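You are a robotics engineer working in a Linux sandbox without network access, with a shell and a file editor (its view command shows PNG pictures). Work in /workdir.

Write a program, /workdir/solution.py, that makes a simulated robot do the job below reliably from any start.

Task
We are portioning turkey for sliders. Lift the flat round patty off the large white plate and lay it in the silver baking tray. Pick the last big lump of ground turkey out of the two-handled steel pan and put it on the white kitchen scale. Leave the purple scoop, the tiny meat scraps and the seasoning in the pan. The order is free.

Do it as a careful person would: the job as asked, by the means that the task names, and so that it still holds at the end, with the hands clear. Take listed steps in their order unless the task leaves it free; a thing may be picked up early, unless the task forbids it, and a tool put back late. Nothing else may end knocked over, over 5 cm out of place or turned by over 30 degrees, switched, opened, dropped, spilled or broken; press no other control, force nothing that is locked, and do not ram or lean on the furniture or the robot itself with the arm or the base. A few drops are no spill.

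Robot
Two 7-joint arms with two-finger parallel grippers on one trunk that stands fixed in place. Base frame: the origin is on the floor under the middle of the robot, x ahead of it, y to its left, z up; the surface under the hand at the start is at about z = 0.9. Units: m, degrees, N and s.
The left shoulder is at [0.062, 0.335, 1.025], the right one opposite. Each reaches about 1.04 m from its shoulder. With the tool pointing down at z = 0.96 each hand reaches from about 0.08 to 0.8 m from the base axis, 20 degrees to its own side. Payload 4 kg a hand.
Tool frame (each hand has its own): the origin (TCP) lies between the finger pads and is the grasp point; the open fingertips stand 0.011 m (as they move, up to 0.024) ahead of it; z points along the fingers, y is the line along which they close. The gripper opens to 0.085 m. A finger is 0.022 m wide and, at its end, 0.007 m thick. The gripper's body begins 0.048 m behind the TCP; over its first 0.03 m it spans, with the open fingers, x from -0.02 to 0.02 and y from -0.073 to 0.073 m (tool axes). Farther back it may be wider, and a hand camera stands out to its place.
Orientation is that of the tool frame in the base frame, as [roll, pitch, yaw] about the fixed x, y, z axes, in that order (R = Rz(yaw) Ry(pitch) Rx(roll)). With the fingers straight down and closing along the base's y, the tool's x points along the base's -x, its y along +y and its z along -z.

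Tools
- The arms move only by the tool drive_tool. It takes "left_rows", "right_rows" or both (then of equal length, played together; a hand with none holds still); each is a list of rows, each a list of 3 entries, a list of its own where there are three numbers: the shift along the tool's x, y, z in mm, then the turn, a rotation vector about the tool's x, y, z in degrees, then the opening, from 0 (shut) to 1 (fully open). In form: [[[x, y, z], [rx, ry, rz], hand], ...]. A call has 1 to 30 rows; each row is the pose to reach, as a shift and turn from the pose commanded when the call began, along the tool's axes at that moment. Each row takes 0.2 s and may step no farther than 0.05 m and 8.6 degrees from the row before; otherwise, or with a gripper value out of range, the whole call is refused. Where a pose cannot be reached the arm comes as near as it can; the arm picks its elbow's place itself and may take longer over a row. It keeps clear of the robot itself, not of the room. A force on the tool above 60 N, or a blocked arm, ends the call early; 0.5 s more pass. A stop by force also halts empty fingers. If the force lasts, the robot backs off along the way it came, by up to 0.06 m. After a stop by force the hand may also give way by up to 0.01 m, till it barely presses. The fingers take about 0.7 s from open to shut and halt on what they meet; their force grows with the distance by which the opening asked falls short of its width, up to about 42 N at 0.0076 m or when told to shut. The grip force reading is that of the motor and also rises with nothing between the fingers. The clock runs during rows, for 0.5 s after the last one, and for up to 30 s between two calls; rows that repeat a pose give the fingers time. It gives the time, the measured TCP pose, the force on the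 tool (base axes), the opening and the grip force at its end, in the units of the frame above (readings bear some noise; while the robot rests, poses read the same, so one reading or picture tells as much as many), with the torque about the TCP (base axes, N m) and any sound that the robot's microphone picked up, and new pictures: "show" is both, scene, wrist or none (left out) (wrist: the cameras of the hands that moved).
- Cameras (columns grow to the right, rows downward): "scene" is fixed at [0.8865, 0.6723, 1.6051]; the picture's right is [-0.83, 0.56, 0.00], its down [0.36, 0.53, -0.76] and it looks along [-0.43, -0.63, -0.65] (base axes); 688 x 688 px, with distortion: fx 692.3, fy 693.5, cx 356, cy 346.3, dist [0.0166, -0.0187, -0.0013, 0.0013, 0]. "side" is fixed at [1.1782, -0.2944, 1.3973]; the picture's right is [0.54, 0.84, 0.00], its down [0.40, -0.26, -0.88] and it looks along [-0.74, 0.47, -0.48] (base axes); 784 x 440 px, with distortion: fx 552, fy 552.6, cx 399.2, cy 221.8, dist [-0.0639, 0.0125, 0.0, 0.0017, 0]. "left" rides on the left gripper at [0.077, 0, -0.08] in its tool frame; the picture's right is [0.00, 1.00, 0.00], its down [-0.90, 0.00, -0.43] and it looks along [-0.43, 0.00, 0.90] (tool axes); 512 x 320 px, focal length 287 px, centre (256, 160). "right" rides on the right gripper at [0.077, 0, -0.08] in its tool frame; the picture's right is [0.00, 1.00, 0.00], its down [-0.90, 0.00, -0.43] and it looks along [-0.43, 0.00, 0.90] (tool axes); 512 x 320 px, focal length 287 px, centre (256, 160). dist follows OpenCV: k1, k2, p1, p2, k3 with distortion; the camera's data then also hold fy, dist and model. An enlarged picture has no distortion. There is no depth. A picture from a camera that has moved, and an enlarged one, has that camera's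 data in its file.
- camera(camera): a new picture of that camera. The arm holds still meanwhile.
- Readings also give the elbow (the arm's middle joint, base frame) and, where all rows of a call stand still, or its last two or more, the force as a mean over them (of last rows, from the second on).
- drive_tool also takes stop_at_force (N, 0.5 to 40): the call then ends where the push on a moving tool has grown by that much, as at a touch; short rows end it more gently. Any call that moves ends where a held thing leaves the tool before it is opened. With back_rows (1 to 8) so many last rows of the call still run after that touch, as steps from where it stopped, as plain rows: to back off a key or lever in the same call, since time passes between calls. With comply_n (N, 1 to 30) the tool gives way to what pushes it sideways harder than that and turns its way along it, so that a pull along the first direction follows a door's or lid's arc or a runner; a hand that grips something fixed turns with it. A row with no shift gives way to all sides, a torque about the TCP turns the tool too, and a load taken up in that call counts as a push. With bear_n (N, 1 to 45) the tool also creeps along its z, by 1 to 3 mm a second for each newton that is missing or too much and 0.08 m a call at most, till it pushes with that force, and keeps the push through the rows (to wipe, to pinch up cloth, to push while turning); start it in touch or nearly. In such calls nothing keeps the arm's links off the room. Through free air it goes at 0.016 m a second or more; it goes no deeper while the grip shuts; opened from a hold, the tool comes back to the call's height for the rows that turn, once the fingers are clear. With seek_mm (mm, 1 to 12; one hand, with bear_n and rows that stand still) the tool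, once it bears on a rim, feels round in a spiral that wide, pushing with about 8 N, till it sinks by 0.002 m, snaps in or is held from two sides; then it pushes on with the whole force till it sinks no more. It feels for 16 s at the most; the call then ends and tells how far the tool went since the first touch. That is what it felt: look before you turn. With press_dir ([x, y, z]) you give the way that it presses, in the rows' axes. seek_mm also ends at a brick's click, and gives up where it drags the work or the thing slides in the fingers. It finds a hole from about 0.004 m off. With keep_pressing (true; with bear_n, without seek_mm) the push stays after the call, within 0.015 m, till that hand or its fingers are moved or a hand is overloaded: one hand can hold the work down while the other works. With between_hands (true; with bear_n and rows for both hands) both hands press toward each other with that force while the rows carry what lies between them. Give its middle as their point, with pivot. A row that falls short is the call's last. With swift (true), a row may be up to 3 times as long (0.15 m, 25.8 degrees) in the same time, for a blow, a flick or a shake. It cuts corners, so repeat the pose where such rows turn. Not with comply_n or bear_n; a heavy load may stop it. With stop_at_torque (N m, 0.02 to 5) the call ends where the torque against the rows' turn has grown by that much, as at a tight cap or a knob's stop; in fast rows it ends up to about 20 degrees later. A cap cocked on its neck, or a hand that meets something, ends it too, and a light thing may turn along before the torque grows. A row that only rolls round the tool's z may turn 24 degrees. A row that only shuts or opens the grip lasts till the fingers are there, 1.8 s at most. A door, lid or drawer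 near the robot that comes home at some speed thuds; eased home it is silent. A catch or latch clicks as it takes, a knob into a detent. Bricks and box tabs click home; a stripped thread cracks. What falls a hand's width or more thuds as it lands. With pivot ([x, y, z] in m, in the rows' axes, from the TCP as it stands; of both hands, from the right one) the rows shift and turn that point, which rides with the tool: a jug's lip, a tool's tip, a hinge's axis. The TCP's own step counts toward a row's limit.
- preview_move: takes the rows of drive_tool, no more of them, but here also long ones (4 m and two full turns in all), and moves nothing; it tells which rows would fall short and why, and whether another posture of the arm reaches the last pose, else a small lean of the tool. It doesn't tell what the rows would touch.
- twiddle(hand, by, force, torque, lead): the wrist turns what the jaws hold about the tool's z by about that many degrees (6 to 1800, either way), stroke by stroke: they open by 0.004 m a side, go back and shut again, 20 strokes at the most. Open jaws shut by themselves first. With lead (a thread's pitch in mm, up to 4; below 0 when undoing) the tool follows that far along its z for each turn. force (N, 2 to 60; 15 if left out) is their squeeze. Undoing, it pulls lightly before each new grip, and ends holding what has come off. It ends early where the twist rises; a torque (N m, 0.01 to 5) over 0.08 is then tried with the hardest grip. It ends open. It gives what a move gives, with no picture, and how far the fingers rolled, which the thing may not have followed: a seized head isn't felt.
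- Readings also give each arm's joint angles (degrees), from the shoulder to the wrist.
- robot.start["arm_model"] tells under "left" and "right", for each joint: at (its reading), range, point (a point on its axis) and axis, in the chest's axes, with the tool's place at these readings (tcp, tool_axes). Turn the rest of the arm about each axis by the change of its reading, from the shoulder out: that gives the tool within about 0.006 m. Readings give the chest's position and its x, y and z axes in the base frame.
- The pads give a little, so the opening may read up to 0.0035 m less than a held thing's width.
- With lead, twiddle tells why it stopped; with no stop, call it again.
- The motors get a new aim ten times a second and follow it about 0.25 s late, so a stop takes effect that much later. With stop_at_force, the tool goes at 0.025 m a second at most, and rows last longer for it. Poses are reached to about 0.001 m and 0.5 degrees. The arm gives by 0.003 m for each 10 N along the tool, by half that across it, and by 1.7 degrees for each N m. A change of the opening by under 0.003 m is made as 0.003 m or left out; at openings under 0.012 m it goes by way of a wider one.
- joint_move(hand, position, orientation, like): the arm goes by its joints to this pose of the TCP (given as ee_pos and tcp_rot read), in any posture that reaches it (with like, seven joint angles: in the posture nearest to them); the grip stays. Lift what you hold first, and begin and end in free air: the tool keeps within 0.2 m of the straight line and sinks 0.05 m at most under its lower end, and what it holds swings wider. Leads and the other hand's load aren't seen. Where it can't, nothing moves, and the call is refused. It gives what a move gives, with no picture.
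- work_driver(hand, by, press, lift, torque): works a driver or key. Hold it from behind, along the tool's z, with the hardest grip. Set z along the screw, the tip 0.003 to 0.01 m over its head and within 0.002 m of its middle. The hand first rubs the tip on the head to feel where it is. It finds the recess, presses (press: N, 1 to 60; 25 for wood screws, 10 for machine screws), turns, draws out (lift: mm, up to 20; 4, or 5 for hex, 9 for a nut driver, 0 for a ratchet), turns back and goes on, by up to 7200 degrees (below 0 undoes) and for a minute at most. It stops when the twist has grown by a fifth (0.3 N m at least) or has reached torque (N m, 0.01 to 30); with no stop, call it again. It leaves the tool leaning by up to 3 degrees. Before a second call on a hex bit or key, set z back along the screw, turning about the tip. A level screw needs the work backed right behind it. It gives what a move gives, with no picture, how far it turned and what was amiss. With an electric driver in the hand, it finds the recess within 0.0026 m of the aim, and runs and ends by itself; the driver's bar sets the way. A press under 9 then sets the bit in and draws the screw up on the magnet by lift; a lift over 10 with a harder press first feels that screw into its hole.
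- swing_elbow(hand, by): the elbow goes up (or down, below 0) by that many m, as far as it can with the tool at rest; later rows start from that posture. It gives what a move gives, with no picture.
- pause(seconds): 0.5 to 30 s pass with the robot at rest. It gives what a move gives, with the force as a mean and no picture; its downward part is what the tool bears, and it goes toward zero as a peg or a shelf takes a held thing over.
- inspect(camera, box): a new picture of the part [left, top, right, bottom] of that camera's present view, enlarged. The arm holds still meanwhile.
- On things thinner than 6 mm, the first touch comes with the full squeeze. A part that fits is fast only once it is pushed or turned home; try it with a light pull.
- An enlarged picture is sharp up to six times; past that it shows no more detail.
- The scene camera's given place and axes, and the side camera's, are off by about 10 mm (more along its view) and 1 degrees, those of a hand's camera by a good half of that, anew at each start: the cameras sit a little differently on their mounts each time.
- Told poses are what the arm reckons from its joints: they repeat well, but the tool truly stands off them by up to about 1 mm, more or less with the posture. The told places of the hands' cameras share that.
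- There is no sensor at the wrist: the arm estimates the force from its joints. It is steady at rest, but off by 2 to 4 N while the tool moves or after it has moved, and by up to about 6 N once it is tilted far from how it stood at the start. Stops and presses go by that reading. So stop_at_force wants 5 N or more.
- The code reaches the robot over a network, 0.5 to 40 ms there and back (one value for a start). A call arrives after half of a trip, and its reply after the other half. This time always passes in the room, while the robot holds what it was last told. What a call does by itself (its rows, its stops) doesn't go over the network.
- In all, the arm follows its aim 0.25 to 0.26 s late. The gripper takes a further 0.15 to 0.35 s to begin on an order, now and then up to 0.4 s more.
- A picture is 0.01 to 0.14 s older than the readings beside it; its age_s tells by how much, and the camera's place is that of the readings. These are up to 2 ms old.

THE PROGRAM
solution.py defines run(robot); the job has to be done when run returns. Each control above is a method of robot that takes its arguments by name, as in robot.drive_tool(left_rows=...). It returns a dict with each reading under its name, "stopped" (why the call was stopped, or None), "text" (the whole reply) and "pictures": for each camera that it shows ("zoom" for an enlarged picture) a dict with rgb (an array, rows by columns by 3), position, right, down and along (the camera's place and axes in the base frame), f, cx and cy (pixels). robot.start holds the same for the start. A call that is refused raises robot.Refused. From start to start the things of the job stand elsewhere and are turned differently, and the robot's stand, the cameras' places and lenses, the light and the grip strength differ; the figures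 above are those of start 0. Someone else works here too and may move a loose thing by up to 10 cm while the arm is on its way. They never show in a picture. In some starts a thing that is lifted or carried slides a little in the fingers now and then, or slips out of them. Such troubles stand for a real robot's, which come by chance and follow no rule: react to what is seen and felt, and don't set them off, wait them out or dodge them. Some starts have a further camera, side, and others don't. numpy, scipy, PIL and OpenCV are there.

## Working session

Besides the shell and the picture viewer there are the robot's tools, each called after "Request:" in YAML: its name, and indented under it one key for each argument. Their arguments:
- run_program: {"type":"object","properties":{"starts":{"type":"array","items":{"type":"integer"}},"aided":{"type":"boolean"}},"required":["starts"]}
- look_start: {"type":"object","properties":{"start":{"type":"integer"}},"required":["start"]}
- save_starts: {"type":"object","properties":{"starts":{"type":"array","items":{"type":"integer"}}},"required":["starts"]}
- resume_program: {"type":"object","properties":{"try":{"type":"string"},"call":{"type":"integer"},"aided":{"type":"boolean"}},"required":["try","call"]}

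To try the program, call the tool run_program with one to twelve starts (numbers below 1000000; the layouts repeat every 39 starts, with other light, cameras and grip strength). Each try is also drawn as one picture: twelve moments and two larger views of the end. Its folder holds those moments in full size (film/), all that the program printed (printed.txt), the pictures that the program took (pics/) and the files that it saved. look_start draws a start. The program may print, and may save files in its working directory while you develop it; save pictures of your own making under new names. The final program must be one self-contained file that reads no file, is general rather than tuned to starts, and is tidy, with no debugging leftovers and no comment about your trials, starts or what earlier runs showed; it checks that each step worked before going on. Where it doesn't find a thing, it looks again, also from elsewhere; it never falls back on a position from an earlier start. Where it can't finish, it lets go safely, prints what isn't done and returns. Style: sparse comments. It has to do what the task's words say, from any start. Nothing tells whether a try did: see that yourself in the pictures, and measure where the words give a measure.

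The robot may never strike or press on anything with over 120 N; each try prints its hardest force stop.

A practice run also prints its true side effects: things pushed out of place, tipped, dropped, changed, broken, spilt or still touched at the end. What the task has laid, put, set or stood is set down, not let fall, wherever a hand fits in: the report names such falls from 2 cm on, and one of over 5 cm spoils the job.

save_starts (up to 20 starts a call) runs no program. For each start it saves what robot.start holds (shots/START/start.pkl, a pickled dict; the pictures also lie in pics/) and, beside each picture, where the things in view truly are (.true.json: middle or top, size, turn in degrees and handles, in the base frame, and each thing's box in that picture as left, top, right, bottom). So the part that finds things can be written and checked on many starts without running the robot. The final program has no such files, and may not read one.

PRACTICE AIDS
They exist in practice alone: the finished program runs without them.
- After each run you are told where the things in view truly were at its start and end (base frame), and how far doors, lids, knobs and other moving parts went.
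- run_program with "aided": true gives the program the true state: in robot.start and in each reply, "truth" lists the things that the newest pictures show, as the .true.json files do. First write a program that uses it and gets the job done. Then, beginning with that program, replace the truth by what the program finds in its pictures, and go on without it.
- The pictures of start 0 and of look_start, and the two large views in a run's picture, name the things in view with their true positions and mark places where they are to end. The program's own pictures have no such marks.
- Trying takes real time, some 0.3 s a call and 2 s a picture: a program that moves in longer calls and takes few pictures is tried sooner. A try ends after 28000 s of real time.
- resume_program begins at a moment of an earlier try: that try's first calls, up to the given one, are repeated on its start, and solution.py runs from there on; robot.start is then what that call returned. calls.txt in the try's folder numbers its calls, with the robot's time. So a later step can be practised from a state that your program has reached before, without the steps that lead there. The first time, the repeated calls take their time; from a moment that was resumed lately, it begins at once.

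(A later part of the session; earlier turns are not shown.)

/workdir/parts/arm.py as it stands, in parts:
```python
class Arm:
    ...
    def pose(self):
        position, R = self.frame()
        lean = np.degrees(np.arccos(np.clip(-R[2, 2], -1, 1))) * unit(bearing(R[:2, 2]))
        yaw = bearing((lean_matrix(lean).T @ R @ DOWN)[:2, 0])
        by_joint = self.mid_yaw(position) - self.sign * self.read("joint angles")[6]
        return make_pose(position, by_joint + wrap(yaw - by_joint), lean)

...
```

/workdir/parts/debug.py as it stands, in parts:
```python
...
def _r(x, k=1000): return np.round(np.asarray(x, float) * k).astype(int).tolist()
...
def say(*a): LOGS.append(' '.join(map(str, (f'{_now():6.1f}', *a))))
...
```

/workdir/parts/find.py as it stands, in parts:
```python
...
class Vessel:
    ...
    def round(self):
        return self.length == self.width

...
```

```bash
cd /workdir && cat final_candidate.py
```

```text
"""Puts the lump of turkey from the pan on the scale, and the patty from the plate in the tray."""
from dataclasses import dataclass, field

import cv2
import numpy as np
from scipy import ndimage
from scipy.spatial.transform import Rotation

SHOULDER = {"left": np.array([0.062, 0.335, 1.025]), "right": np.array([0.062, -0.335, 1.025])}
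WRIST_TO_TCP, WRIST_REACH = 0.31, 0.712
FULL_OPEN = 0.085
CAMERA_MOUNT = np.array([0.077, 0.0, -0.08])
CAMERA_AXIS = np.array([-0.43, 0.0, 0.9])
DOWN = np.diag([-1.0, 1.0, -1.0])
COUNTER, BOARD_TOP, TRAVEL_HEIGHT = 0.9, 0.92, 1.12
CLOSE_LOOK, BASELINE = 0.075, 0.04
GRIP_STEP, SLACK_GRIP = 0.0032, 0.6
CELL = 0.003


class Setback(Exception):
    """A step did not work."""


def unit(degrees):
    return np.array([np.cos(np.radians(degrees)), np.sin(np.radians(degrees))])


def bearing(v):
    return np.degrees(np.arctan2(v[1], v[0]))


def wrap(degrees, period=360.0):
    return (degrees + period / 2) % period - period / 2


def apart(a, b):
    return np.linalg.norm(a[:2] - b[:2])


def make_pose(position, yaw, lean=(0.0, 0.0)):
    """A pose is [x, y, z, yaw, lean_x, lean_y]; lean is how far the fingers point off plumb."""
    return np.array([*position, yaw, *lean], float)


def lean_matrix(lean):
    return Rotation.from_rotvec([lean[1], -lean[0], 0.0], degrees=True).as_matrix()


def axes(pose):
    return lean_matrix(pose[4:]) @ Rotation.from_euler("z", pose[3], degrees=True).as_matrix() @ DOWN


def placed(pose, tool_points):
    return pose[:3] + np.asarray(tool_points) @ axes(pose).T


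def shifted(pose, x=0.0, y=0.0, z=0.0):
    """The pose shifted along the tool's own axes."""
    return np.r_[placed(pose, [x, y, z]), pose[3:]]


def raised(pose, height):
    """The pose drawn back along the fingers to at least this height."""
    return shifted(pose, z=min((height - pose[2]) / axes(pose)[2, 2], 0.0))


def turned(pose, position, turn):
    """The pose at another place, turned about the vertical."""
    return make_pose(position, pose[3] + turn, np.linalg.norm(pose[4:]) * unit(bearing(pose[4:]) + turn))


def tip_ahead(width):
    """How far the fingertips stand ahead of the TCP; they swing on links as they close."""
    return 0.011 + np.sqrt(0.0575 ** 2 - (0.037 - (FULL_OPEN - width) / 2) ** 2) - 0.044


def corners(xs, ys, z):
    return [[x, y, z] for y in ys for x in xs]


def fingertips(width):
    return np.array(corners((-0.011, 0.011), np.array([-1, 1]) * (width / 2 + 0.007), tip_ahead(width)))


HAND = np.array(corners((-0.02, 0.02), (-0.073, 0, 0.073), -0.045) + corners((-0.065, 0.1), (-0.03, 0, 0.03), -0.06)
                + corners((-0.06, 0.06), (-0.05, 0.05), -0.16))


class View:
    """One picture with its camera. A hand camera's place follows its arm's measured `mount`."""

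    def __init__(self, picture, arm=None):
        self.rgb = np.asarray(picture["rgb"])
        self.arm, self.told = arm, np.asarray(picture["position"], float)
        self.tool = arm.frame() if arm else None
        self.R = np.array([picture["right"], picture["down"], picture["along"]], float)
        self.focal = np.array([picture["f"], picture.get("fy", picture["f"])], float)
        self.centre = np.array([picture["cx"], picture["cy"]], float) - 0.5
        self.size = self.rgb.shape[1::-1]
        self.K = np.array([[self.focal[0], 0, self.centre[0]], [0, self.focal[1], self.centre[1]], [0, 0, 1]])
        if picture.get("dist") is not None:
            self.rgb = cv2.undistort(self.rgb, self.K, np.asarray(picture["dist"], float))
        self.grey = self.rgb.astype(np.float32).mean(axis=2)

    @property
    def position(self):
        return self.tool[0] + self.tool[1] @ self.arm.mount if self.arm else self.told

    def project(self, points, position=None):
        local = (points - (self.position if position is None else position)) @ self.R.T
        return local[..., :2] / np.maximum(local[..., 2:], 1e-3) * self.focal + self.centre

    def plane(self, z):
        """Homography from (x, y) on the level z to pixels."""
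        return self.K @ np.c_[self.R[:, :2], self.R @ ([0, 0, z] - self.position)]

    def lift(self, pixels, z):
        rays = np.c_[(pixels - self.centre) / self.focal, np.ones(len(pixels))] @ self.R
        return self.position + rays * ((z - self.position[2]) / np.minimum(rays[:, 2], -1e-3))[:, None]

    def edges(self, z, middle, cells):
        """Plans of the level z about `middle`: for each of 24 bearings, where it turns darker that way."""
        corner = middle[:2] - cells * CELL
        warp = self.plane(z) @ [[CELL, 0, corner[0]], [0, CELL, corner[1]], [0, 0, 1]]
        whiteness = blur(np.log(self.rgb.astype(np.float32) @ np.float32([0.15, 0.25, 0.6]) + 25), 0.8)
        plan = cv2.warpPerspective(whiteness, warp, (2 * cells + 1,) * 2, borderValue=np.nan,
                                   flags=cv2.INTER_LINEAR | cv2.WARP_INVERSE_MAP)
        dy, dx = np.nan_to_num(np.gradient(blur(plan, 0.7)))
        slope = np.hypot(dx, dy) + 1e-6
        strength = slope ** 2 / (slope ** 2 + 0.05 ** 2)
        ways = unit(np.arange(24) * 15).T.astype(np.float32)
        facing = [np.maximum(-(dx * x + dy * y) / slope, 0) ** 8 for x, y in ways]
        return np.array([blur(cv2.dilate(share * strength, None), 0.8) for share in facing])

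    def meat(self):
        """Pink to brown, and rough in all directions, unlike edges, wood grain and steel."""
        red, green, blue = (blur(self.rgb.astype(np.float32), 1.2) + 2).transpose(2, 0, 1)
        hue = (green - blue) / np.maximum(red - blue, 1)
        yellowest = np.interp(red, [225, 250], [0.58, 0.85])
        colour = (red > 45) & (red - blue > 0.42 * red) & (hue > 0.2) & (hue < yellowest)
        dy, dx = np.gradient(blur(self.grey, 0.9) - blur(self.grey, 2.5))
        xx, xy, yy = blur(dx * dx, 3), blur(dx * dy, 3), blur(dy * dy, 3)
        rough = (xx + yy) / 2 - np.hypot((xx - yy) / 2, xy) > 0.8
        return ndimage.binary_opening(colour & rough, iterations=2)

    def on_meat(self, points):
        return sample(self.meat().astype(float), self.project(points)) > 0.5

    def purple(self, z):
        red, green, blue = blur(self.rgb.astype(np.float32), 1.5).transpose(2, 0, 1)
        rows, columns = np.nonzero((blue > 1.15 * green + 8) & (red > 1.15 * green + 8))
        return self.lift(np.c_[columns, rows], z)


def blur(image, sigma):
    return cv2.GaussianBlur(image, (0, 0), sigma)


def sample(image, pixels):
    flat = pixels.reshape(-1, 2)
    return ndimage.map_coordinates(image, flat.T[::-1], order=1).reshape(pixels.shape[:-1])


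def fit_mount(view):
    """The camera's place in the tool frame that lays the open fingers' outline on their picture."""
    dy, dx = np.gradient(blur(view.grey, 1.2))
    origin, R = view.tool
    y, z = FULL_OPEN / 2, tip_ahead(FULL_OPEN)
    edges = [((0.01, y + 0.0065, z), (0.01, y + 0.0005, z)),
             ((0.008, y, z), (-0.006, y, z)),
             ((-0.01, y, z - 0.003), (-0.01, y, z - 0.02))]
    points, normals = [], []
    for side in (1, -1):
        for a, b in edges:
            line = origin + np.linspace(a, b, 8) * [1, side, 1] @ R.T
            du, dv = np.diff(view.project(line[[0, -1]]), axis=0)[0]
            points += list(line)
            normals += [side * np.array([-dv, du]) / np.hypot(du, dv)] * 8
    points, normals, best = np.array(points), np.array(normals), CAMERA_MOUNT
    for span, count in ((0.022, 41), (0.0012, 13)):
        ticks = np.linspace(-span, span, count)
        mounts = best + np.stack(np.meshgrid(ticks, ticks, ticks), -1).reshape(-1, 3)
        pixels = view.project(points, (origin + mounts @ R.T)[:, None])
        contrast = sample(dx, pixels) * normals[:, 0] + sample(dy, pixels) * normals[:, 1]
        by_edge = contrast.reshape(len(mounts), 2 * len(edges), -1).mean(axis=2)
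        choice = np.argmax(by_edge.mean(axis=1))
        best = mounts[choice]
    return best, np.median(by_edge[choice])


def stereo(a, b, low, high):
    """The height of what each pixel of `a` shows, and how well it matches in `b` there."""
    def detail(view):
        log = np.log(view.grey + 8)
        return blur(log, 0.7) - blur(log, 2.5)

    def mean(image):
        return cv2.blur(image, (7, 7))

    first, second = detail(a), detail(b)
    power = mean(first * first)
    levels = np.arange(low, high, 0.0015)
    match = np.empty((len(levels), *first.shape), np.float32)
    for k, z in enumerate(levels):
        warp = b.plane(z) @ np.linalg.inv(a.plane(z))
        other = cv2.warpPerspective(second, warp, a.size, flags=cv2.INTER_LINEAR | cv2.WARP_INVERSE_MAP)
        match[k] = blur(mean(first * other) / np.sqrt((power + 2e-5) * (mean(other * other) + 2e-5)), 1.5)
    best = match.argmax(axis=0)
    return levels[best], match.max(axis=0) * (best > 0) * (best < len(levels) - 1)


class Arm:
    def __init__(self, robot, side):
        self.robot, self.side = robot, side
        self.sign = 1 if side == "left" else -1
        self.reply = robot.start
        self.width = FULL_OPEN
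        self.mount = CAMERA_MOUNT
        self.parked = self.loaded = False

    def read(self, name):
        return self.reply[f"{self.side}_{name}"]

    def frame(self):
        return np.array(self.read("ee_pos")), Rotation.from_euler("xyz", self.read("tcp_rot"), degrees=True).as_matrix()

    def heading(self, position):
        return bearing(position[:2] - SHOULDER[self.side][:2])

    def mid_yaw(self, position):
        """The yaw at which the last joint stands in the middle of its range."""
        return self.heading(position) + 180 * self.sign

    def pose(self):
        position, R = self.frame()
        lean = np.degrees(np.arccos(np.clip(-R[2, 2], -1, 1))) * unit(bearing(R[:2, 2]))
        yaw = bearing((lean_matrix(lean).T @ R @ DOWN)[:2, 0])
        by_joint = self.mid_yaw(position) - self.sign * self.read("joint angles")[6]
        return make_pose(position, by_joint + wrap(yaw - by_joint), lean)

    def reaches(self, pose):
        return np.linalg.norm(placed(pose, [0, 0, -WRIST_TO_TCP]) - SHOULDER[self.side]) < WRIST_REACH + 0.001

    def in_reach(self, pose, lean_bearing=None):
        """The pose, leant just enough to bring the wrist within reach."""
        way = unit(self.heading(pose) if lean_bearing is None else lean_bearing)
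        leans = pose[4:] + np.arange(0, 45, 0.25)[:, None] * way
        angle = np.radians(np.linalg.norm(leans, axis=1))
        fingers = np.c_[np.radians(leans) * np.sinc(angle / np.pi)[:, None], -np.cos(angle)]
        stretch = np.linalg.norm(pose[:3] - WRIST_TO_TCP * fingers - SHOULDER[self.side], axis=1)
        return np.r_[pose[:4], leans[np.argmin(np.maximum(stretch, WRIST_REACH))]]

    def aimed_at(self, target, distance, turn=0.0):
        """A pose from which the hand camera has the target in the middle of its picture."""
        for lean in range(45):
            pose = make_pose(target, self.mid_yaw(target) + turn, lean * unit(self.heading(target)))
            pose = shifted(pose, *-(CAMERA_MOUNT + distance * CAMERA_AXIS))
            if self.reaches(pose):
                break
        return pose

    def drive(self, rows, **options):
        self.parked = False
        self.reply = self.robot.drive_tool(**{f"{self.side}_rows": rows}, **options)
        return self.reply["stopped"]

    def move(self, *waypoints, step=0.04, width=None, **options):
        """Go through the waypoints; gives the reason if the motion was cut short."""
        self.width = self.width if width is None else width
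        stops = np.array([self.pose(), *waypoints])
        path = np.concatenate([np.linspace(a, b, 24, endpoint=False) for a, b in zip(stops, stops[1:])] + [stops[-1:]])
        path[1:] = [self.in_reach(p) for p in path[1:]]
        delta = np.diff(path, axis=0)
        turn = np.abs(delta[:, 3]) + np.linalg.norm(delta[:, 4:], axis=1)
        effort = np.r_[0, np.cumsum(np.maximum(np.linalg.norm(delta[:, :3], axis=1) / step, turn / 7.5) + 1e-9)]
        marks = np.linspace(0, effort[-1], int(np.ceil(effort[-1])) + 1)[1:]
        poses = np.array([np.interp(marks, effort, column) for column in path.T]).T
        for first in range(0, len(poses), 30):
            position, R = self.frame()
            rows = [[(1000 * R.T @ (p[:3] - position)).tolist(),
                     Rotation.from_matrix(R.T @ axes(p)).as_rotvec(degrees=True).tolist(),
                     self.width / FULL_OPEN] for p in poses[first:first + 30]]
            if self.drive(rows, **options):
                return self.reply["stopped"]
        return None

    def go(self, *waypoints, **options):
        """A move that has to arrive."""
        stopped = self.move(*waypoints, **options)
        if stopped or np.linalg.norm(self.pose()[:3] - waypoints[-1][:3]) > 0.01:
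            raise Setback(f"the {self.side} hand stopped short ({stopped or 'out of reach'})")

    def travel(self, pose):
        """Go there with an open hand, above all that stands on the counter."""
        if self.width < FULL_OPEN:
            self.go(raised(self.pose(), TRAVEL_HEIGHT))
        self.go(raised(self.pose(), TRAVEL_HEIGHT), raised(pose, TRAVEL_HEIGHT), pose, width=FULL_OPEN)

    def park(self):
        if not self.parked:
            self.travel(make_pose([0.3, 0.6 * self.sign, 1.2], 200 * self.sign))
            self.parked = True

    def grip(self, width, level=False):
        """With `level` the hand rises as it closes, so that the fingertips do not sink onto the meat's edge."""
        before, self.width = self.width, float(np.clip(width, 0, FULL_OPEN))
        shift = tip_ahead(before) - tip_ahead(self.width) if level else 0.0
        self.drive([[[0, 0, 1000 * shift], [0, 0, 0], self.width / FULL_OPEN]] * 2)

    def release(self, width):
        self.grip(width)
        self.loaded = False
        self.move(shifted(self.pose(), z=-0.06), step=0.015)

    def touch_down(self, pose):
        self.move(pose, step=0.005, stop_at_force=6)

    def feel_ground(self):
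        """Touch the ground with the fingertips and stop just above it; gives its height."""
        self.touch_down(shifted(self.pose(), z=0.035))
        height = placed(self.pose(), fingertips(self.width))[:, 2].min()
        self.go(shifted(self.pose(), z=-0.001))
        return height

    def look(self, settle=False):
        if settle:
            self.reply = self.robot.pause(seconds=0.5)
        return View(self.robot.camera(camera=self.side)["pictures"][self.side], self)

    def stereo_pair(self, pose):
        views = []
        for offset in (-BASELINE / 2, BASELINE / 2):
            self.go(shifted(pose, y=offset))
            views.append(self.look(settle=True))
        return views

    def sees_meat_held(self, view):
        between_pads = corners(np.linspace(-0.015, 0.003, 10), (-0.003, 0, 0.003), 0.012)
        return view.on_meat(placed(self.pose(), between_pads)).mean() > 0.35


@dataclass
class Fit:
    seen: float         # the share of the rim that the picture shows
< truncated lines 346-513 >
...lace, 0.04)):
            if top is not None:
                heights = np.maximum(heights, top[2] * (np.linalg.norm(points[..., :2] - top[:2], axis=-1) < radius))
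        return heights

    def other(self, portion):
        return self.patty if portion is self.lump else self.lump

    def middle(self, goal):
        return goal.centre + (0.018 * unit(goal.yaw) if goal is self.scale else 0.0)

    def locate(self, vessel):
        """Find a vessel from close by: first where the fixed camera shows it, then all over the counter."""
        guess = vessel.match(self.overview(), np.array([0.55, 0.0]), 0.5).centre
        for spot in [guess, *np.array([[0.4, 0.25], [0.68, 0.2], [0.68, -0.2], [0.4, -0.25]])]:
            for turn in (0, 40):
                arm = self.arm_for(spot)
                arm.travel(arm.aimed_at(np.r_[spot, vessel.rim], 0.42, turn))
                fit = vessel.match(arm.look(), spot, 0.22)
                if fit.seen > 0.58 and fit.weakest > 0.2:
                    vessel.centre, vessel.yaw = fit.centre, fit.yaw
                    self.align_overview(vessel, guess)
                    self.note_details(vessel, fit.view)
                    return
                if fit.seen < 0.35:
                    break
                spot = fit.centre
        raise Setback(f"the {vessel.name} was not found")

    def align_overview(self, vessel, guess):
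        """Note how far off the fixed camera shows it, so that this camera can tell when it is moved."""
        fit = vessel.match(self.overview(), vessel.centre, 0.14, turn=9)
        shown = fit.centre if fit.seen > 0.5 else guess
        if apart(shown, vessel.centre) < 0.14:
            vessel.overview_error = shown - vessel.centre

    def note_details(self, vessel, view):
        if vessel is self.scale:
            def contrast(yaw):
                strip = placed(make_pose([*vessel.centre, vessel.rim], yaw),
                               corners(np.linspace(0.07, 0.095, 10), np.linspace(-0.065, 0.065, 40), 0.0))
                return np.abs(np.diff(sample(view.grey, view.project(strip)))).mean()
            # The yaw is made to point away from the display and the button.
            vessel.yaw = max(vessel.yaw, vessel.yaw + 180, key=contrast)
        if vessel is self.pan:
            scoop = view.purple(vessel.rim - 0.02)
            scoop = scoop[vessel.inset(scoop) > -0.06]
            self.scoop_bearing = bearing(scoop[:, :2].mean(axis=0) - vessel.centre) if len(scoop) > 100 else None

    def calibrate(self, arm):
        """Measure where the hand's camera sits, from its open fingers against the white of the scale."""
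        for _ in range(3):
            mid_yaw = arm.mid_yaw(self.scale.centre)
            yaw = mid_yaw + wrap(self.scale.yaw + 90 - mid_yaw, 180)
            pose = make_pose([*self.middle(self.scale), self.scale.rim], yaw)
            self.alone(arm).travel(shifted(pose, x=0.06, z=-0.06))
            mount, contrast = fit_mount(arm.look(settle=True))
            if contrast > 14:
                arm.mount = mount
                return
            self.locate(self.scale)
        print(f"The {arm.side} hand's camera was not measured; its given place is used.")

    def track(self, vessel, view):
        vessel.follow([view, self.overview(vessel.overview_error)])

    def identify(self, portion, views, spot, radius):
        other = self.other(portion).place
        pieces = [piece for piece in find_pieces(*views, self.ground)
                  if 0.045 < piece.length < 0.1 and portion.widths[0] < piece.width < portion.widths[1]
                  and apart(piece.centre, spot) < radius and (other is None or apart(piece.centre, other) > 0.03)]
        if not pieces:
            return None
        piece = max(pieces, key=lambda piece: len(piece.footprint))
        portion.place = np.r_[piece.centre, piece.top]
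        return piece

    def seek(self, portion, turn):
        """Look for it where it was last, along the way it was carried, and at both ends."""
        spots = [] if portion.place is None else [portion.place]
        spots += [*portion.trail[::-1], portion.source.centre, portion.goal.centre]
        spots += [portion.source.centre + 0.15 * unit(side) for side in (90, 180, 270)]
        searched = []
        for spot in spots:
            if any(apart(spot, earlier) < 0.09 for earlier in searched):
                continue
            searched.append(spot)
            arm = self.arm_for(spot)
            pose = raised(arm.aimed_at(np.r_[spot[:2], COUNTER + 0.03], 0.3, turn), TRAVEL_HEIGHT)
            arm.travel(shifted(pose, y=-BASELINE / 2))
            views = arm.stereo_pair(pose)
            for vessel in self.vessels:
                if vessel.inset(spot) > -0.03:
                    self.track(vessel, views[-1])
            piece = self.identify(portion, views, spot, 0.16)
            if piece:
                return piece
        raise Setback(f"the {portion.name} was not found")

    def lies_on_goal(self, portion, piece):
        goal = portion.goal
        offset = (piece.centre - self.middle(goal)) @ unit(goal.yaw + np.array([0, 90]))
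        return bool(np.all(np.abs(offset) < portion.slack))

    def rate_grip(self, portion, piece, pose):
        """The grip with the hand held like this and let down to the ground; None if the hand has no room."""
        extent = piece.extent(pose[3] + 90)
        opening = min(extent + 0.022, FULL_OPEN)
        # The side that faces the camera shows more, so the true middle lies a little farther off.
        pose = shifted(pose, x=-0.002)
        tips = placed(pose, fingertips(opening))
        # The scoop only leans in the pan and slides at a touch, so the fingers stay off the pan's floor.
        spare = 0.006 if self.pan.inset(piece.centre) > 0 else 0.0
        pose = shifted(pose, z=(np.min(tips[:, 2] - self.obstacles(tips, portion)) - spare) / -axes(pose)[2, 2])
        bite = piece.top - placed(pose, fingertips(opening))[:, 2].reshape(2, 2).min(axis=1).max()
        open_hand = np.r_[HAND, fingertips(FULL_OPEN)]
        looking = [open_hand + [0, y, -CLOSE_LOOK] for y in (-BASELINE / 2, BASELINE / 2)]
        swept = placed(pose, np.concatenate([HAND, *looking]))
        if opening < extent + 0.004 or np.min(swept[:, 2] - self.obstacles(swept, portion)) < 0.008:
            return None
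        tightness = max(extent + 0.012 - opening, 0.0)
        merit = min(bite, portion.bite) + 0.1 * bite - portion.narrowness * extent - 2 * tightness
        return Grip(pose, extent, opening, merit - 4e-4 * np.linalg.norm(pose[4:]))

    def plan_grip(self, portion, arm, piece):
        oblong = piece.length > 1.25 * piece.width
        mid_yaw, heading, grips = arm.mid_yaw(piece.centre), arm.heading(piece.centre), []
        for turn in np.arange(0, 360, 5):
            askew = abs(wrap(turn, 90)) if oblong else 0
            roll = wrap(piece.across + turn - mid_yaw)
            if askew > 20 or abs(roll) > 155:
                continue
            upright = make_pose([*piece.centre, piece.top], mid_yaw + roll)
            for lean_bearing in (heading, heading + wrap(upright[3] - heading, 180)):
                pose = arm.in_reach(upright, lean_bearing)
                through_middle = raised(pose - [0, 0, 0.015, 0, 0, 0], piece.top)
                grip = self.rate_grip(portion, piece, through_middle) if arm.reaches(pose) else None
                if grip:
                    grip.merit -= 4e-4 * askew + 1e-5 * abs(roll)
                    grips.append(grip)
        if not grips:
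            raise Setback(f"the hand has no room to take the {portion.name}")
        return max(grips, key=lambda grip: grip.merit)

    def close_in(self, portion, arm, piece):
        """Bring the open fingers to just above it, measuring it again on the way."""
        grip = self.plan_grip(portion, arm, piece)
        for _ in range(3):
            arm.travel(raised(grip.pose, TRAVEL_HEIGHT))
            if arm.look().on_meat(piece.points).mean() < 0.4:
                break
            lookout = shifted(grip.pose, z=-CLOSE_LOOK)
            arm.go(lookout, step=0.025)
            piece = self.identify(portion, arm.stereo_pair(lookout), piece.centre, 0.03)
            if not piece:
                break
            grip = self.plan_grip(portion, arm, piece)
            if abs(grip.pose[3] - lookout[3]) < 40:
                arm.go(shifted(grip.pose, z=-CLOSE_LOOK), shifted(grip.pose, z=-0.035), step=0.02, width=grip.opening)
                if arm.look().on_meat(piece.points).mean() < 0.6:
                    break
                return grip
        raise Setback(f"the {portion.name} is not where it was seen")

    def grasp(self, portion, arm, grip):
        """Close the fingers on it; gives how far it hangs below the TCP."""
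        in_pan = self.pan.inset(grip.pose) > 0
        if in_pan:
            arm.go(grip.pose, step=0.005, stop_at_force=10)
            support = self.pan.floor
        else:
            # The ground is felt twice, as the wide-open fingers may first land on a slope.
            arm.go(shifted(grip.pose, z=-0.025))
            arm.feel_ground()
            arm.grip(grip.extent + 0.005, level=True)
            support = arm.feel_ground()
        least = np.interp(grip.extent, portion.widths, portion.squeezed)
        for width in np.arange(least, grip.extent + 0.001, GRIP_STEP)[::-1]:
            arm.grip(width, level=not in_pan)
            if arm.read("grip_force") > portion.firm:
                break
        if arm.read("grip_force") < SLACK_GRIP:
            arm.grip(arm.read("grip_width") - GRIP_STEP, level=not in_pan)
        arm.loaded = True
        portion.grasps += 1
        if portion.grasps > 2 and not in_pan:
            self.draw_clear(portion, arm)
        return arm.pose()[2] - support

    def draw_clear(self, portion, arm):
        """Slide it toward level ground, in case a rim keeps the fingers from reaching down its sides."""
        pose = arm.pose()
        lane = np.array(corners(np.linspace(0.02, 0.1, 17), (-0.03, 0.0, 0.03), 0.0))[:, :2]

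        def unevenness(way):
            ahead = pose[:2] + lane @ unit(way + np.array([0, 90])).T
            return np.abs(self.obstacles(ahead, portion) - self.ground(pose)).mean()

        end = pose[:2] + 0.05 * unit(min(range(0, 360, 15), key=unevenness))
        arm.move(np.r_[end, pose[2:]], step=0.005, stop_at_force=8)

    def route(self, portion, arm, held, hang):
        """Low poses from above where it was taken to above the goal, giving the pan a wide berth."""
        goal, pan = portion.goal, self.pan
        leeway, along = portion.slack[0] - portion.slack[1], unit(goal.yaw)
        end = self.middle(goal) + along * np.clip((SHOULDER[arm.side][:2] - goal.centre) @ along, -leeway, leeway)

        def height(spot):
            around = spot + np.r_[[[0, 0]], unit(np.arange(0, 360, 30)).T * 0.035, unit(np.arange(0, 360, 20)).T * 0.07]
            heights = self.obstacles(around, portion)
            return np.where(heights > COUNTER, heights, BOARD_TOP).max() + hang + portion.clearance

        if pan.inset(held) > 0:
            scoop = 0.0 if self.scoop_bearing is None else wrap(self.scoop_bearing - 180)
            way_out = 180 + (scoop - np.copysign(52, scoop) if abs(scoop) < 52 else 0)
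            level = pan.rim + 0.01 + hang + portion.clearance
            poses = [raised(held, level), turned(held, [*(pan.centre + 0.2 * unit(way_out)), level], 0)]
        else:
            poses = [raised(held, height(held[:2]))]
        start, turn = poses[-1][:2], arm.heading(end) - arm.heading(held)
        for share in np.linspace(0, 1, 6)[1:]:
            spot = start + share * (end - start)
            if share < 1 and apart(start, end) > 0.15:
                spot = pan.centre + (spot - pan.centre) * max(0.34 / apart(spot, pan.centre), 1)
            poses.append(turned(held, [*spot, height(spot)], share * turn))
        return poses

    def check_hold(self, portion, arm):
        view = arm.look()
        portion.place = arm.pose()[:3]
        if not arm.sees_meat_held(view):
            raise Setback(f"the {portion.name} slipped from the fingers")
        return view

    def deliver(self, portion, arm, grip, hang):
        goal = portion.goal
        lifted, *way = self.route(portion, arm, arm.pose(), hang)
        arm.go(lifted)
        portion.trail = [lifted]
        self.check_hold(portion, arm)
        for _ in range(4):
            stopped = arm.move(*way, step=0.048)
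            portion.trail += way
            before = goal.centre
            self.track(goal, self.check_hold(portion, arm))
            if not stopped and apart(before, goal.centre) < 0.01:
                arm.touch_down(turned(arm.pose(), [*arm.pose()[:2], goal.floor + hang - 0.001], 0))
                arm.release(grip.opening)
                return
            way = self.route(portion, arm, arm.pose(), hang)
        raise Setback(f"the {portion.name} could not be brought over the {goal.name}")

    def let_go(self, arm):
        """Set down whatever the hand still holds, and open it."""
        if arm.loaded:
            pose = arm.pose()
            if arm.sees_meat_held(arm.look()):
                arm.touch_down(turned(pose, [*pose[:2], self.ground(pose) + 0.035], 0))
            arm.release(arm.width + 0.025)

    def serve(self, portion):
        """Move it until a look from above shows it lying on its goal."""
        portion.done = False
        for turn in (0, 0, 50, 0, -50, 0, 0, 0):
            try:
                piece = self.seek(portion, turn)
                if self.lies_on_goal(portion, piece):
                    portion.done = True
                    return
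                arm = self.arm_for(piece.centre)
                grip = self.close_in(portion, arm, piece)
                self.deliver(portion, arm, grip, self.grasp(portion, arm, grip))
            except Setback as setback:
                print(f"Setback: {setback}.")
                for arm in self.arms:
                    self.let_go(arm)

    def work(self):
        self.locate(self.scale)
        for arm in self.arms:
            self.calibrate(arm)
        for vessel in self.vessels:
            self.locate(vessel)
        self.serve(self.lump)
        self.serve(self.patty)
        if self.lump.done:
            self.serve(self.lump)

    def withdraw(self):
        for arm in self.arms:
            try:
                self.let_go(arm)
                arm.park()
            except (Setback, self.robot.Refused) as trouble:
                print(f"The {arm.side} hand is not parked: {trouble}.")


def run(robot):
    job = Job(robot)
    try:
        job.work()
    except (Setback, robot.Refused) as trouble:
        print(f"Stopped: {trouble}.")
    job.withdraw()
    for portion in (job.lump, job.patty):
        print(f"{'Done' if portion.done else 'Not done'}: {portion.name} to the {portion.goal.name}.")
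```

```bash
cd /workdir && ls runs/034_start12190 | head -20; grep -n "" runs/034_start12190/calls.txt | sed -n 40,75p | cut -c1-260; sed -n 346,515p final_candidate.py
```

```text
calls.txt
film
film.png
pics
printed.txt
solution.py
40:40 56.7 s camera
41:41 58.0 s drive_tool
42:42 58.8 s drive_tool
43:43 59.8 s pause
44:44 59.8 s camera
45:45 60.7 s drive_tool
46:46 61.8 s pause
47:47 61.8 s camera
48:48 63.6 s drive_tool
49:49 63.6 s camera
50:50 65.6 s drive_tool
51:51 66.9 s drive_tool
52:52 67.8 s drive_tool
53:53 69.2 s drive_tool
54:54 70.3 s drive_tool
55:55 71.5 s drive_tool
56:56 73.3 s drive_tool
57:57 75.0 s drive_tool
58:58 76.3 s drive_tool
59:59 76.3 s camera
60:60 80.0 s drive_tool
61:61 80.0 s camera
62:62 80.0 s camera
63:63 82.1 s drive_tool
64:64 83.6 s drive_tool
65:65 85.1 s drive_tool
66:66 86.4 s drive_tool
67:67 90.9 s drive_tool
68:68 95.0 s drive_tool
69:69 95.7 s drive_tool
70:70 96.7 s pause
71:71 96.7 s camera
72:72 97.5 s drive_tool
73:73 98.5 s pause
74:74 98.5 s camera
75:75 98.5 s camera
    weakest: float      # the same for its worst quarter
    centre: np.ndarray
    yaw: float
    view: View


@dataclass(eq=False)
class Vessel:
    """A round or oblong thing on the counter: its make, and its place once it has been seen."""
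    name: str
    length: float
    width: float
    rim: float
    floor: float
    wall: float
    centre: np.ndarray = None
    yaw: float = 0.0
    overview_error: tuple = (0.0, 0.0)

    @property
    def round(self):
        return self.length == self.width

    def inset(self, points):
        """How far inside the rim the points lie."""
        offset = points[..., :2] - self.centre
        if self.round:
            return self.length / 2 - np.linalg.norm(offset, axis=-1)
        along, across = np.abs(offset @ unit(self.yaw)), np.abs(offset @ unit(self.yaw + 90))
        return np.minimum(self.length / 2 - along, self.width / 2 - across)

    def height(self, points):
        return np.interp(self.inset(points), [-0.006, 0.0, self.wall], [self.rim, self.rim, self.floor], left=COUNTER)

    def outline(self, yaw):
        """Points along the four quarters of the rim, about the centre, and their outward bearings."""
        if self.round:
            outward = np.arange(80) * 4.5
            return unit(outward).T * self.length / 2, outward
        outward = np.repeat(yaw + np.arange(4) * 90.0, 20)
        depth = np.repeat([self.length, self.width] * 2, 20) / 2
        along = (np.repeat([self.width, self.length] * 2, 20) / 2 - 0.015) * np.tile(np.linspace(-1, 1, 20), 4)
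        return (unit(outward) * depth + unit(outward + 90) * along).T, outward

    def match(self, view, near, span, turn=90):
        """The best fit of the rim to the edges in the picture."""
        free, margin = int(span / CELL), int(np.hypot(self.length, self.width) / 2 / CELL) + 1
        edges = view.edges(self.rim, near, free + margin)
        fits, count = [], 2 * free + 1
        for yaw in [0.0] if self.round else self.yaw + np.arange(-turn, turn + 1, 3):
            points, outward = self.outline(yaw)
            facing = np.rint(outward * len(edges) / 360) % len(edges)
            cells = np.c_[facing, np.rint(points[:, ::-1] / CELL) + margin].astype(int)
            score = sum(edges[k, j:j + count, i:i + count] for k, j, i in cells)
            j, i = np.unravel_index(score.argmax(), score.shape)
            quarters = edges[tuple((cells + [0, j, i]).T)].reshape(4, -1).mean(axis=1)
            fits.append(Fit(quarters.mean(), quarters.min(), near[:2] + (np.array([i, j]) - free) * CELL, yaw, view))
        return max(fits, key=lambda fit: fit.seen)

    def follow(self, views):
        """Take a new place for it, if the picture that shows it best fits that clearly better than the old one."""
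        fit = max((self.match(view, self.centre, 0.14, turn=24) for view in views), key=lambda fit: fit.seen)
        if fit.seen > 0.5 and fit.seen > self.match(fit.view, self.centre, 0.01, turn=3).seen + 0.1:
            self.centre, self.yaw = fit.centre, fit.yaw


class Piece:
    """A piece of meat, from the points of its surface; `across` is the bearing of its narrowest width."""

    def __init__(self, points):
        self.points, self.top = points, np.percentile(points[:, 2], 95)
        self.footprint = np.unique(np.rint(points[:, :2] / 0.0015), axis=0) * 0.0015
        bearings = np.arange(0, 180, 3)
        self.across = bearings[np.argmin(ndimage.gaussian_filter1d(self.extent(bearings), 2, mode="wrap"))]
        pair = self.across + np.array([0, 90])
        self.width, self.length = self.extent(pair)
        self.centre = unit(pair) @ self.limits(pair).mean(axis=0)

    def limits(self, bearings):
        return np.percentile(self.footprint @ unit(bearings), [2, 98], axis=0)

    def extent(self, bearings):
        low, high = self.limits(bearings)
        return high - low + 0.004


def find_pieces(a, b, ground):
    heights, match = stereo(a, b, COUNTER - 0.02, COUNTER + 0.1)
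    rows, columns = np.nonzero(ndimage.binary_erosion(a.meat(), iterations=3) & (match > 0.5))
    points = a.lift(np.c_[columns, rows], heights[rows, columns])
    points = points[b.on_meat(points) & (points[:, 2] > ground(points) + 0.006)]
    if not len(points):
        return []
    cells = tuple(((points - points.min(axis=0)) / [CELL, CELL, 2 * CELL]).astype(int).T)
    count = np.zeros(np.max(cells, axis=1) + 1, np.int16)
    np.add.at(count, cells, 1)
    labels = ndimage.label(count > 1, np.ones((3, 3, 3)))[0][cells]
    return [Piece(points[labels == k]) for k in np.nonzero(np.bincount(labels) > 80)[0] if k]


@dataclass(eq=False)
class Portion:
    name: str
    source: Vessel
    goal: Vessel
    slack: tuple        # how far from the goal's middle it may lie, along and across
    widths: tuple       # its least and greatest width from above
    squeezed: tuple     # what the grip makes of those two widths
    bite: float         # how deep the fingers should reach down its sides
    narrowness: float   # the weight given to gripping it where it is narrow
    firm: float         # the grip force at which it is pressed no further
    clearance: float    # its height over things while it is carried
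    place: np.ndarray = None
    trail: list = field(default_factory=list)
    grasps: int = 0
    done: bool = False


@dataclass
class Grip:
    pose: np.ndarray
    extent: float
    opening: float
    merit: float


class Job:
    def __init__(self, robot):
        self.robot = robot
        self.arms = [Arm(robot, "left"), Arm(robot, "right")]
        self.scale = Vessel("scale", 0.218, 0.168, rim=0.918, floor=0.918, wall=0.01)
        self.plate = Vessel("plate", 0.254, 0.254, rim=0.923, floor=0.906, wall=0.042)
        self.tray = Vessel("tray", 0.38, 0.26, rim=0.918, floor=0.903, wall=0.02)
        self.pan = Vessel("pan", 0.304, 0.304, rim=1.022, floor=0.92, wall=0.065)
        self.vessels = [self.scale, self.plate, self.tray, self.pan]
        self.scoop_bearing = None
        self.lump = Portion("lump", self.pan, self.scale, slack=(0.04, 0.04), widths=(0.022, 0.052),
                            squeezed=(0.009, 0.021), bite=0.012, narrowness=0.5, firm=2.5, clearance=0.035)
        self.patty = Portion("patty", self.plate, self.tray, slack=(0.135, 0.075), widths=(0.034, 0.075),
                             squeezed=(0.031, 0.0495), bite=0.02, narrowness=-0.05, firm=5.0, clearance=0.02)

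    def alone(self, arm):
        for other in self.arms:
            if other is not arm:
                other.park()
        return arm

    def arm_for(self, spot):
        return self.alone(min(self.arms, key=lambda arm: apart(SHOULDER[arm.side], spot)))

    def overview(self, error=(0.0, 0.0)):
        view = View(self.robot.camera(camera="scene")["pictures"]["scene"])
        view.told = view.told - [*error, 0.0]
        return view

    def ground(self, points):
        return np.max([vessel.height(points) for vessel in self.vessels], axis=0)

    def obstacles(self, points, portion):
        """The ground, with the pan's handles (wherever they point) and all else that is not to be touched."""
        inset = self.pan.inset(points)
        heights = np.where((inset < 0) & (inset > -0.06), self.pan.rim + 0.008, self.ground(points))
        if self.scoop_bearing is not None:
            along, aside = ((points[..., :2] - self.pan.centre) @ unit(self.scoop_bearing + turn) for turn in (0, 90))
            scoop = np.interp(along, [0.05, 0.185], self.pan.floor + np.array([0.02, 0.15]), left=0, right=0)
            heights = np.maximum(heights, scoop * (np.abs(aside) < 0.028))
        tare_button = placed(make_pose([*self.scale.centre, self.scale.rim], self.scale.yaw), [0.086, -0.055, -0.025])
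        for top, radius in ((tare_button, 0.022), (self.other(portion).place, 0.04)):
            if top is not None:
                heights = np.maximum(heights, top[2] * (np.linalg.norm(points[..., :2] - top[:2], axis=-1) < radius))
```

```bash
cd /workdir && ls parts; cat build.sh; cat parts/debug*.py 2>/dev/null | head -150; cat summ.py
```

```text
aided.py
arm.py
debug.py
exp.py
exp2.py
fault.py
fault2.py
find.py
job.py
motion.py
old_aided_full.py
view.py
#!/bin/bash
cd /workdir; cat parts/motion.py parts/view.py parts/arm.py parts/find.py parts/job.py > solution.py
for x in "$@"; do cat parts/$x.py >> solution.py; done
python -c "import ast;ast.parse(open('solution.py').read())"; wc -l solution.py


import pickle, traceback, time
_run = run
LOG = []
def _r(x, k=1000): return np.round(np.asarray(x, float) * k).astype(int).tolist()
def _wrap(cls, name, after):
    f = getattr(cls, name)
    def g(self, *a, **k):
        out = f(self, *a, **k); after(self, out, *a, **k); return out
    setattr(cls, name, g)
def _now(): return max(a.reply['time_s'] for a in JOB.arms)
LOGS = []
def say(*a): LOGS.append(' '.join(map(str, (f'{_now():6.1f}', *a))))
_print = print
def print(*a): say(*a); _print(*a)
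def _look(arm, v, **k):
    import inspect
    LOG.append(dict(tag=inspect.stack()[2].function, t=_now(), side=arm.side, rgb=v.rgb, R=v.R, focal=v.focal, centre=v.centre, tool=v.tool, mount=arm.mount, width=arm.read('grip_width'), force=arm.read('grip_force')))
_wrap(Arm, 'look', _look)
_wrap(Vessel, 'match', lambda s, o, v, *a, **k: LOGS.append(f"{_now():6.1f}   match {s.name} {v.arm.side if v.arm else 'scene'} span {a[1]} {_r(o.centre)} {o.yaw} {o.seen:.2f} {o.weakest:.2f}"))
_fm = fit_mount
def fit_mount(v):
    o = _fm(v); say('  mount', v.arm.side, _r(o[0] - CAMERA_MOUNT), round(float(o[1]), 1)); return o
_fp = find_pieces
def find_pieces(*a):
    o = _fp(*a); say('  pieces', [(_r(p.centre), _r([p.length, p.width, p.top]), int(p.across)) for p in o if p.length > 0.03 and p.width > 0.013]); return o
_om = View.on_meat
def _on(self, pts):
    import inspect
    o = _om(self, pts); n = inspect.stack()[1].function
    if n != 'find_pieces': say('  share', n, round(float(o.mean()), 2), 'force', self.arm.read('grip_force'))
    return o
View.on_meat = _on
_wrap(Job, 'plan_grip', lambda s, g, p, *a: say('plan', p.name, _r(g.pose[:3]), np.round(g.pose[3:], 1), _r([g.extent, g.opening, g.merit])))
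_wrap(Job, 'grasp', lambda s, h, p, a, g: say('grasp', _r(a.pose()[:3]), 'hang', _r(h), 'w', a.read('grip_width'), a.read('grip_force')))
_wrap(Job, 'note_details', lambda s, o, v, *a: say('located', v.name, _r(v.centre), v.yaw, s.scoop_bearing, 'err', _r(v.overview_error)))
_wrap(Arm, 'move', lambda a, o, *w, **k: (o or k.get('stop_at_force')) and say('  moved', a.side, _r(a.pose()[:3]), 'aim z', _r(w[-1][2]), (o or '')[:60]))
_init = Job.__init__
def _i(self, robot):
    global JOB
    _init(self, robot); JOB = self
Job.__init__ = _i
def run(robot):
    try: _run(robot)
    except Exception: traceback.print_exc(file=__import__('sys').stdout)
    finally:
        pickle.dump(LOG, open('log.pkl', 'wb')); open('log.txt', 'w').write('\n'.join(LOGS) + '\n')
_wrap(Job, 'lies_on_goal', lambda s, o, p, piece: say('ongoal', p.name, o, _r(piece.centre), _r([piece.length, piece.width, piece.top])))
_rel = Arm.release
def _release(self, *a, **k):
    say('release', self.side, _r(self.pose()[:3])); return _rel(self, *a, **k)
Arm.release = _release
import sys,glob,re,numpy as np
for f in sorted(glob.glob(f'runs/{sys.argv[1]}_start*/log.txt')):
    L=open(f).read().splitlines(); out=[]; rel=None
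    for l in L:
        w=l.split()
        if w[1]=='grasp': out.append(f"| w{float(w[-2])*1000:.0f} F{w[-1]}")
        if w[1]=='share' and w[2].startswith('sees'): out.append(f"{w[3]}/{w[5]}")
        if w[1]=='release': rel=np.array(eval(l[l.index('['):]))
        if w[1]=='ongoal' and rel is not None:
            a,b=[eval(x) for x in re.findall(r'\[.*?\]',l)]; out.append(f"{w[2]} {w[3]} off {np.hypot(*(a-rel[:2])):.0f} {b}"); rel=None
        if w[1]=='Setback:': out.append('SETBACK '+' '.join(w[2:9]))
    err=max(np.hypot(*eval(l.split('err')[1])) for l in L if ' located ' in l)
    print(f.split('start')[1][:-8],f'err{err:.0f}',*out)
```

```bash
cd /workdir && cat >> parts/debug.py <<'EOF'
_mv = Arm.move
def _move(self, *w, **k):
    start = self.pose()
    o = _mv(self, *w, **k)
    miss = np.linalg.norm(self.pose()[:3] - w[-1][:3])
    if miss > 0.008 and not k.get('stop_at_force'):
        say('SHORT', self.side, _r(miss), 'stopped', o, 'from', np.round(start, 3).tolist(), 'way', np.round(np.array(w), 3).tolist(), 'at', np.round(self.pose(), 3).tolist(), '\nTEXT', self.reply['text'][:1500])
    return o
Arm.move = _move
EOF
./build.sh debug
```

```text
880 solution.py
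```

Request:
run_program:
  starts: [12190]
  aided: true

```text
start 12190: the program ran to its end; ended at 273 s after 231 calls; force stops 0; side effects: none; picture: runs/036_start12190/film.png
truly, at the start (base frame, m): turkey patty middle [0.695, -0.102, 0.915]; baking tray middle [0.386, 0.251, 0.909], turned 90.0 degrees; ground turkey lump middle [0.783, 0.197, 0.936]; kitchen scale pan top [0.38, -0.112, 0.918], turned 0.0 degrees; kitchen scale tare button middle [0.435, -0.216, 0.919], slid to -0.0 (shut 0.0, open 0.002); kitchen scale middle [0.38, -0.13, 0.909], turned 0.0 degrees; white patty plate middle [0.64, -0.134, 0.912], turned -90.0 degrees; purple portion scoop middle [0.654, 0.127, 0.984], turned 45.0 degrees; ground turkey scrap middle [0.665, 0.256, 0.935]; ground turkey scrap middle [0.694, 0.263, 0.923]; steel mixing pan middle [0.751, 0.2, 0.969], turned -90.0 degrees; parsley leaf middle [0.722, 0.124, 0.92], turned -90.0 degrees; parsley leaf middle [0.732, 0.287, 0.92], turned -90.0 degrees; bamboo chopping board middle [0.756, 0.221, 0.908], turned -90.0 degrees
truly, at the end (base frame, m): turkey patty middle [0.387, 0.185, 0.913]; baking tray middle [0.386, 0.251, 0.909], turned 90.0 degrees; ground turkey lump middle [0.427, 0.014, 0.925]; kitchen scale pan top [0.38, -0.112, 0.918], turned 0.0 degrees
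truly, parts that move: kitchen scale tare button slides from 0 (shut) to 2 (open) mm: -0 at the start, -0 to -0 on the way, -0 at the end
Setback: the lump is not where it was seen.
Setback: the lump is not where it was seen.
Setback: the lump is not where it was seen.
Setback: the lump is not where it was seen.
Setback: the lump is not where it was seen.
Setback: the lump is not where it was seen.
Setback: the lump is not where it was seen.
Not done: lump to the scale.
Done: patty to the tray.
```

```bash
cd /workdir && cp final_candidate.py /tmp/fc.py && sed -n 24,140p runs/036_start12190/log.txt | cut -c1-1700
```

```text
  55.4   match pan scene span 0.14 [751, 198] 0.0 0.82 0.42
  55.4   match pan scene span 0.01 [751, 198] 0.0 0.82 0.42
  55.4   pieces [([787, 198], [56, 31, 955], 39)]
  55.4 ongoal lump False [787, 198] [56, 31, 955]
  55.4 plan lump [783, 200, 952] [129.   12.   -2.3] [31, 53, -7]
  57.8   share close_in 1.0 force 0.0
  64.4   pieces [([786, 196], [56, 34, 958], 36)]
  64.4 plan lump [783, 198, 952] [126.   12.3  -2.4] [34, 56, -8]
  66.1   share close_in 0.99 force 0.1
  68.8   moved left [783, 198, 953] aim z 952 
  77.3 grasp [783, 198, 953] hang 33 w 0.0172 3.4
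  78.6   share sees_meat_held 1.0 force 2.3
  82.3 SHORT left 107 stopped None from [0.752, 0.204, 1.1, 125.83, 17.049, -3.1] way [[0.556, 0.246, 1.1, 125.993, 12.325, -2.461], [0.413, 0.161, 0.971, 117.236, 11.807, -4.309], [0.433, 0.082, 0.988, 108.478, 11.013, -6.056], [0.452, 0.03, 0.988, 99.721, 9.963, -7.662], [0.417, -0.042, 0.988, 90.964, 8.68, -9.09], [0.382, -0.114, 0.986, 82.206, 7.195, -10.305]] at [0.429, -0.018, 0.988, 94.008, 9.161, -8.816] 
TEXT time_s: 82.3
left_ee_pos: [0.4287, -0.0177, 0.9876]
left_tcp_rot: [-171.4, -9.4, -86.7]
left_ft_force: [1.7, 0.4, -2.3]
left_moment: [0.03, 0.06, -0.08]
left_grip_width: 0.0163
left_grip_force: 1.3
left_joint angles: [175.4, -47.1, 93.6, 94.5, 56.1, 75.0, -1.8]
left_elbow: [0.3642, 0.3421, 1.3161]
left hand out of reach, approached as far as the arm can: row 14 (row 14: joint 1 at its end (1 is at the shoulder); short by 0.017 m and 2.0 degrees)
right_ee_pos: [0.3007, -0.6004, 1.1978]
right_tcp_rot: [-179.8, 0.0, -19.9]
right_ft_force: [0.2, 0.2, -0.4]
right_moment: [0.18, 0.06, -0.13]
right_grip_width: 0.0852
right_grip_force: 0.1
right_joint angles: [-37.7, 7.3, 13.4, 70.9, -1.9, 102.1, 30.7]
right_elbow: [0.0998, -0.3679, 1.4419]
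left joints allow a turn about the tool's z of: [180.0, -170.0]
chest position: [-0.0, -0.0001, 1.0249]
chest axes: [[1.0, -0.0001, 0.0], [0.0001, 1.0, 0.0], [0.0, 0.0, 1.0]]
  82.3   share sees_meat_held 1.0 force 1.3
  82.3   match scale left span 0.14 [379, -132] 87.0 0.30 0.00
  82.3   match scale scene span 0.14 [385, -132] 90.0 0.86 0.55
  82.3   match scale scene span 0.01 [385, -132] 90.0 0.86 0.55
  84.6   moved left [430, -16, 955] aim z 950 
  84.6 release left [430, -16, 955]
 100.7   match scale right span 0.14 [382, -132] 90.0 0.92 0.77
 100.7   match scale scene span 0.14 [382, -135] 90.0 0.85 0.73
 100.7   match scale right span 0.01 [382, -132] 90.0 0.92 0.77
 100.7   pieces [([429, 16], [53, 34, 955], 177)]
 100.7 ongoal lump False [429, 16] [53, 34, 955]
 105.6 plan lump [429, 17, 920] [87.  0.  0.] [34, 56, 0]
 110.4   share close_in 0.99 force 0.0
 115.8   pieces [([428, 8], [36, 34, 953], 78)]
 115.8 Setback: the lump is not where it was seen.
 123.7   pieces [([428, 16], [49, 35, 950], 171)]
 123.7 ongoal lump False [428, 16] [49, 35, 950]
 123.7 plan lump [428, 18, 920] [81.  0.  0.] [35, 57, -1]
 127.6   share close_in 1.0 force 0.0
 133.1   pieces [([429, 7], [40, 36, 955], 84)]
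 133.1 Setback: the lump is not where it was seen.
 140.5   pieces [([431, 18], [48, 35, 955], 177)]
 140.5 ongoal lump False [431, 18] [48, 35, 955]
 140.5 plan lump [431, 20, 920] [87.  0.  0.] [35, 57, -1]
 142.8   share close_in 1.0 force 0.1
 148.4   pieces [([429, 10], [41, 36, 955], 162)]
 148.4 Setback: the lump is not where it was seen.
 154.4   pieces [([429, 13], [46, 34, 953], 168)]
 154.4 ongoal lump False [429, 13] [46, 34, 953]
 154.4 plan lump [430, 15, 920] [78.  0.  0.] [34, 56, 0]
 155.7   share close_in 0.99 force 0.1
 161.0   pieces [([428, 7], [38, 33, 955], 84)]
 161.0 Setback: the lump is not where it was seen.
 168.0   pieces [([429, 18], [46, 34, 952], 0)]
 168.0 ongoal lump False [429, 18] [46, 34, 952]
 168.0 plan lump [429, 20, 920] [90.  0.  0.] [34, 56, 0]
 170.3   share close_in 1.0 force 0.2
 176.2   pieces [([427, 11], [38, 34, 953], 177)]
 176.2 Setback: the lump is not where it was seen.
 183.5   pieces [([430, 18], [49, 34, 953], 177)]
 183.5 ongoal lump False [430, 18] [49, 34, 953]
 183.5 plan lump [430, 20, 920] [87.  0.  0.] [34, 56, 0]
 185.8   share close_in 1.0 force 0.0
 191.1   pieces [([425, 8], [38, 34, 955], 6)]
 191.1 Setback: the lump is not where it was seen.
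 198.7   pieces [([429, 18], [48, 35, 953], 177)]
 198.7 ongoal lump False [429, 18] [48, 35, 953]
 198.7 plan lump [429, 20, 920] [87.  0.  0.] [35, 57, 0]
 201.1   share close_in 1.0 force 0.1
 206.7   pieces [([424, 7], [38, 35, 955], 15)]
 206.7 Setback: the lump is not where it was seen.
 221.2   match plate right span 0.14 [640, -135] 0.0 0.98 0.98
 221.2   match plate scene span 0.14 [640, -135] 0.0 0.97 0.96
 221.2   match plate right span 0.01 [640, -135] 0.0 0.98 0.98
 221.2   pieces [([649, 11], [102, 14, 911], 87), ([696, -101], [61, 59, 923], 117)]
 221.2 ongoal patty False [696, -101] [61, 59, 923]
 221.2 plan patty [694, -102, 920] [-148.    0.    0.] [58, 80, 20]
 223.0   share close_in 1.0 force 0.0
 228.4   pieces [([696, -98], [65, 59, 925], 90)]
 228.4 plan patty [694, -99, 921] [-145.    0.    0.] [60, 82, 21]
 230.5   share close_in 1.0 force 0.0
 233.6   moved right [694, -100, 918] aim z 911 stopped in row 8 (right hand): the force on the tool changed
 236.3   moved right [694, -99, 924] aim z 890 stopped in row 3 (right hand): the force on the tool changed
 244.8 grasp [694, -99, 929] hang 23 w 0.0423 2.0
 245.7   share sees_meat_held 1.0 force 1.0
 249.3   share sees_meat_held 0.93 force 0.6
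 249.3   match tray right span 0.14 [298, 372] 114.0 0.10 0.00
 249.3   match tray scene span 0.14 [385, 246] 90.0 0.81 0.54
 249.3   match tray scene span 0.01 [385, 246] 90.0 0.81 0.54
 251.0   moved right [387, 187, 926] aim z 925 
 251.0 release right [387, 187, 926]
 268.9   match tray left span 0.14 [379, 249] 90.0 0.68 0.52
 268.9   match tray scene span 0.14 [385, 246] 90.0 0.89 0.78
 268.9   match tray scene span 0.01 [385, 246] 90.0 0.89 0.78
 268.9   pieces [([389, 187], [72, 48, 922], 162), ([429, 19], [49, 33, 952], 15)]
 268.9 ongoal patty True [389, 187] [72, 48, 922]
 273.2 Not done: lump to the scale.
 273.2 Done: patty to the tray.
```

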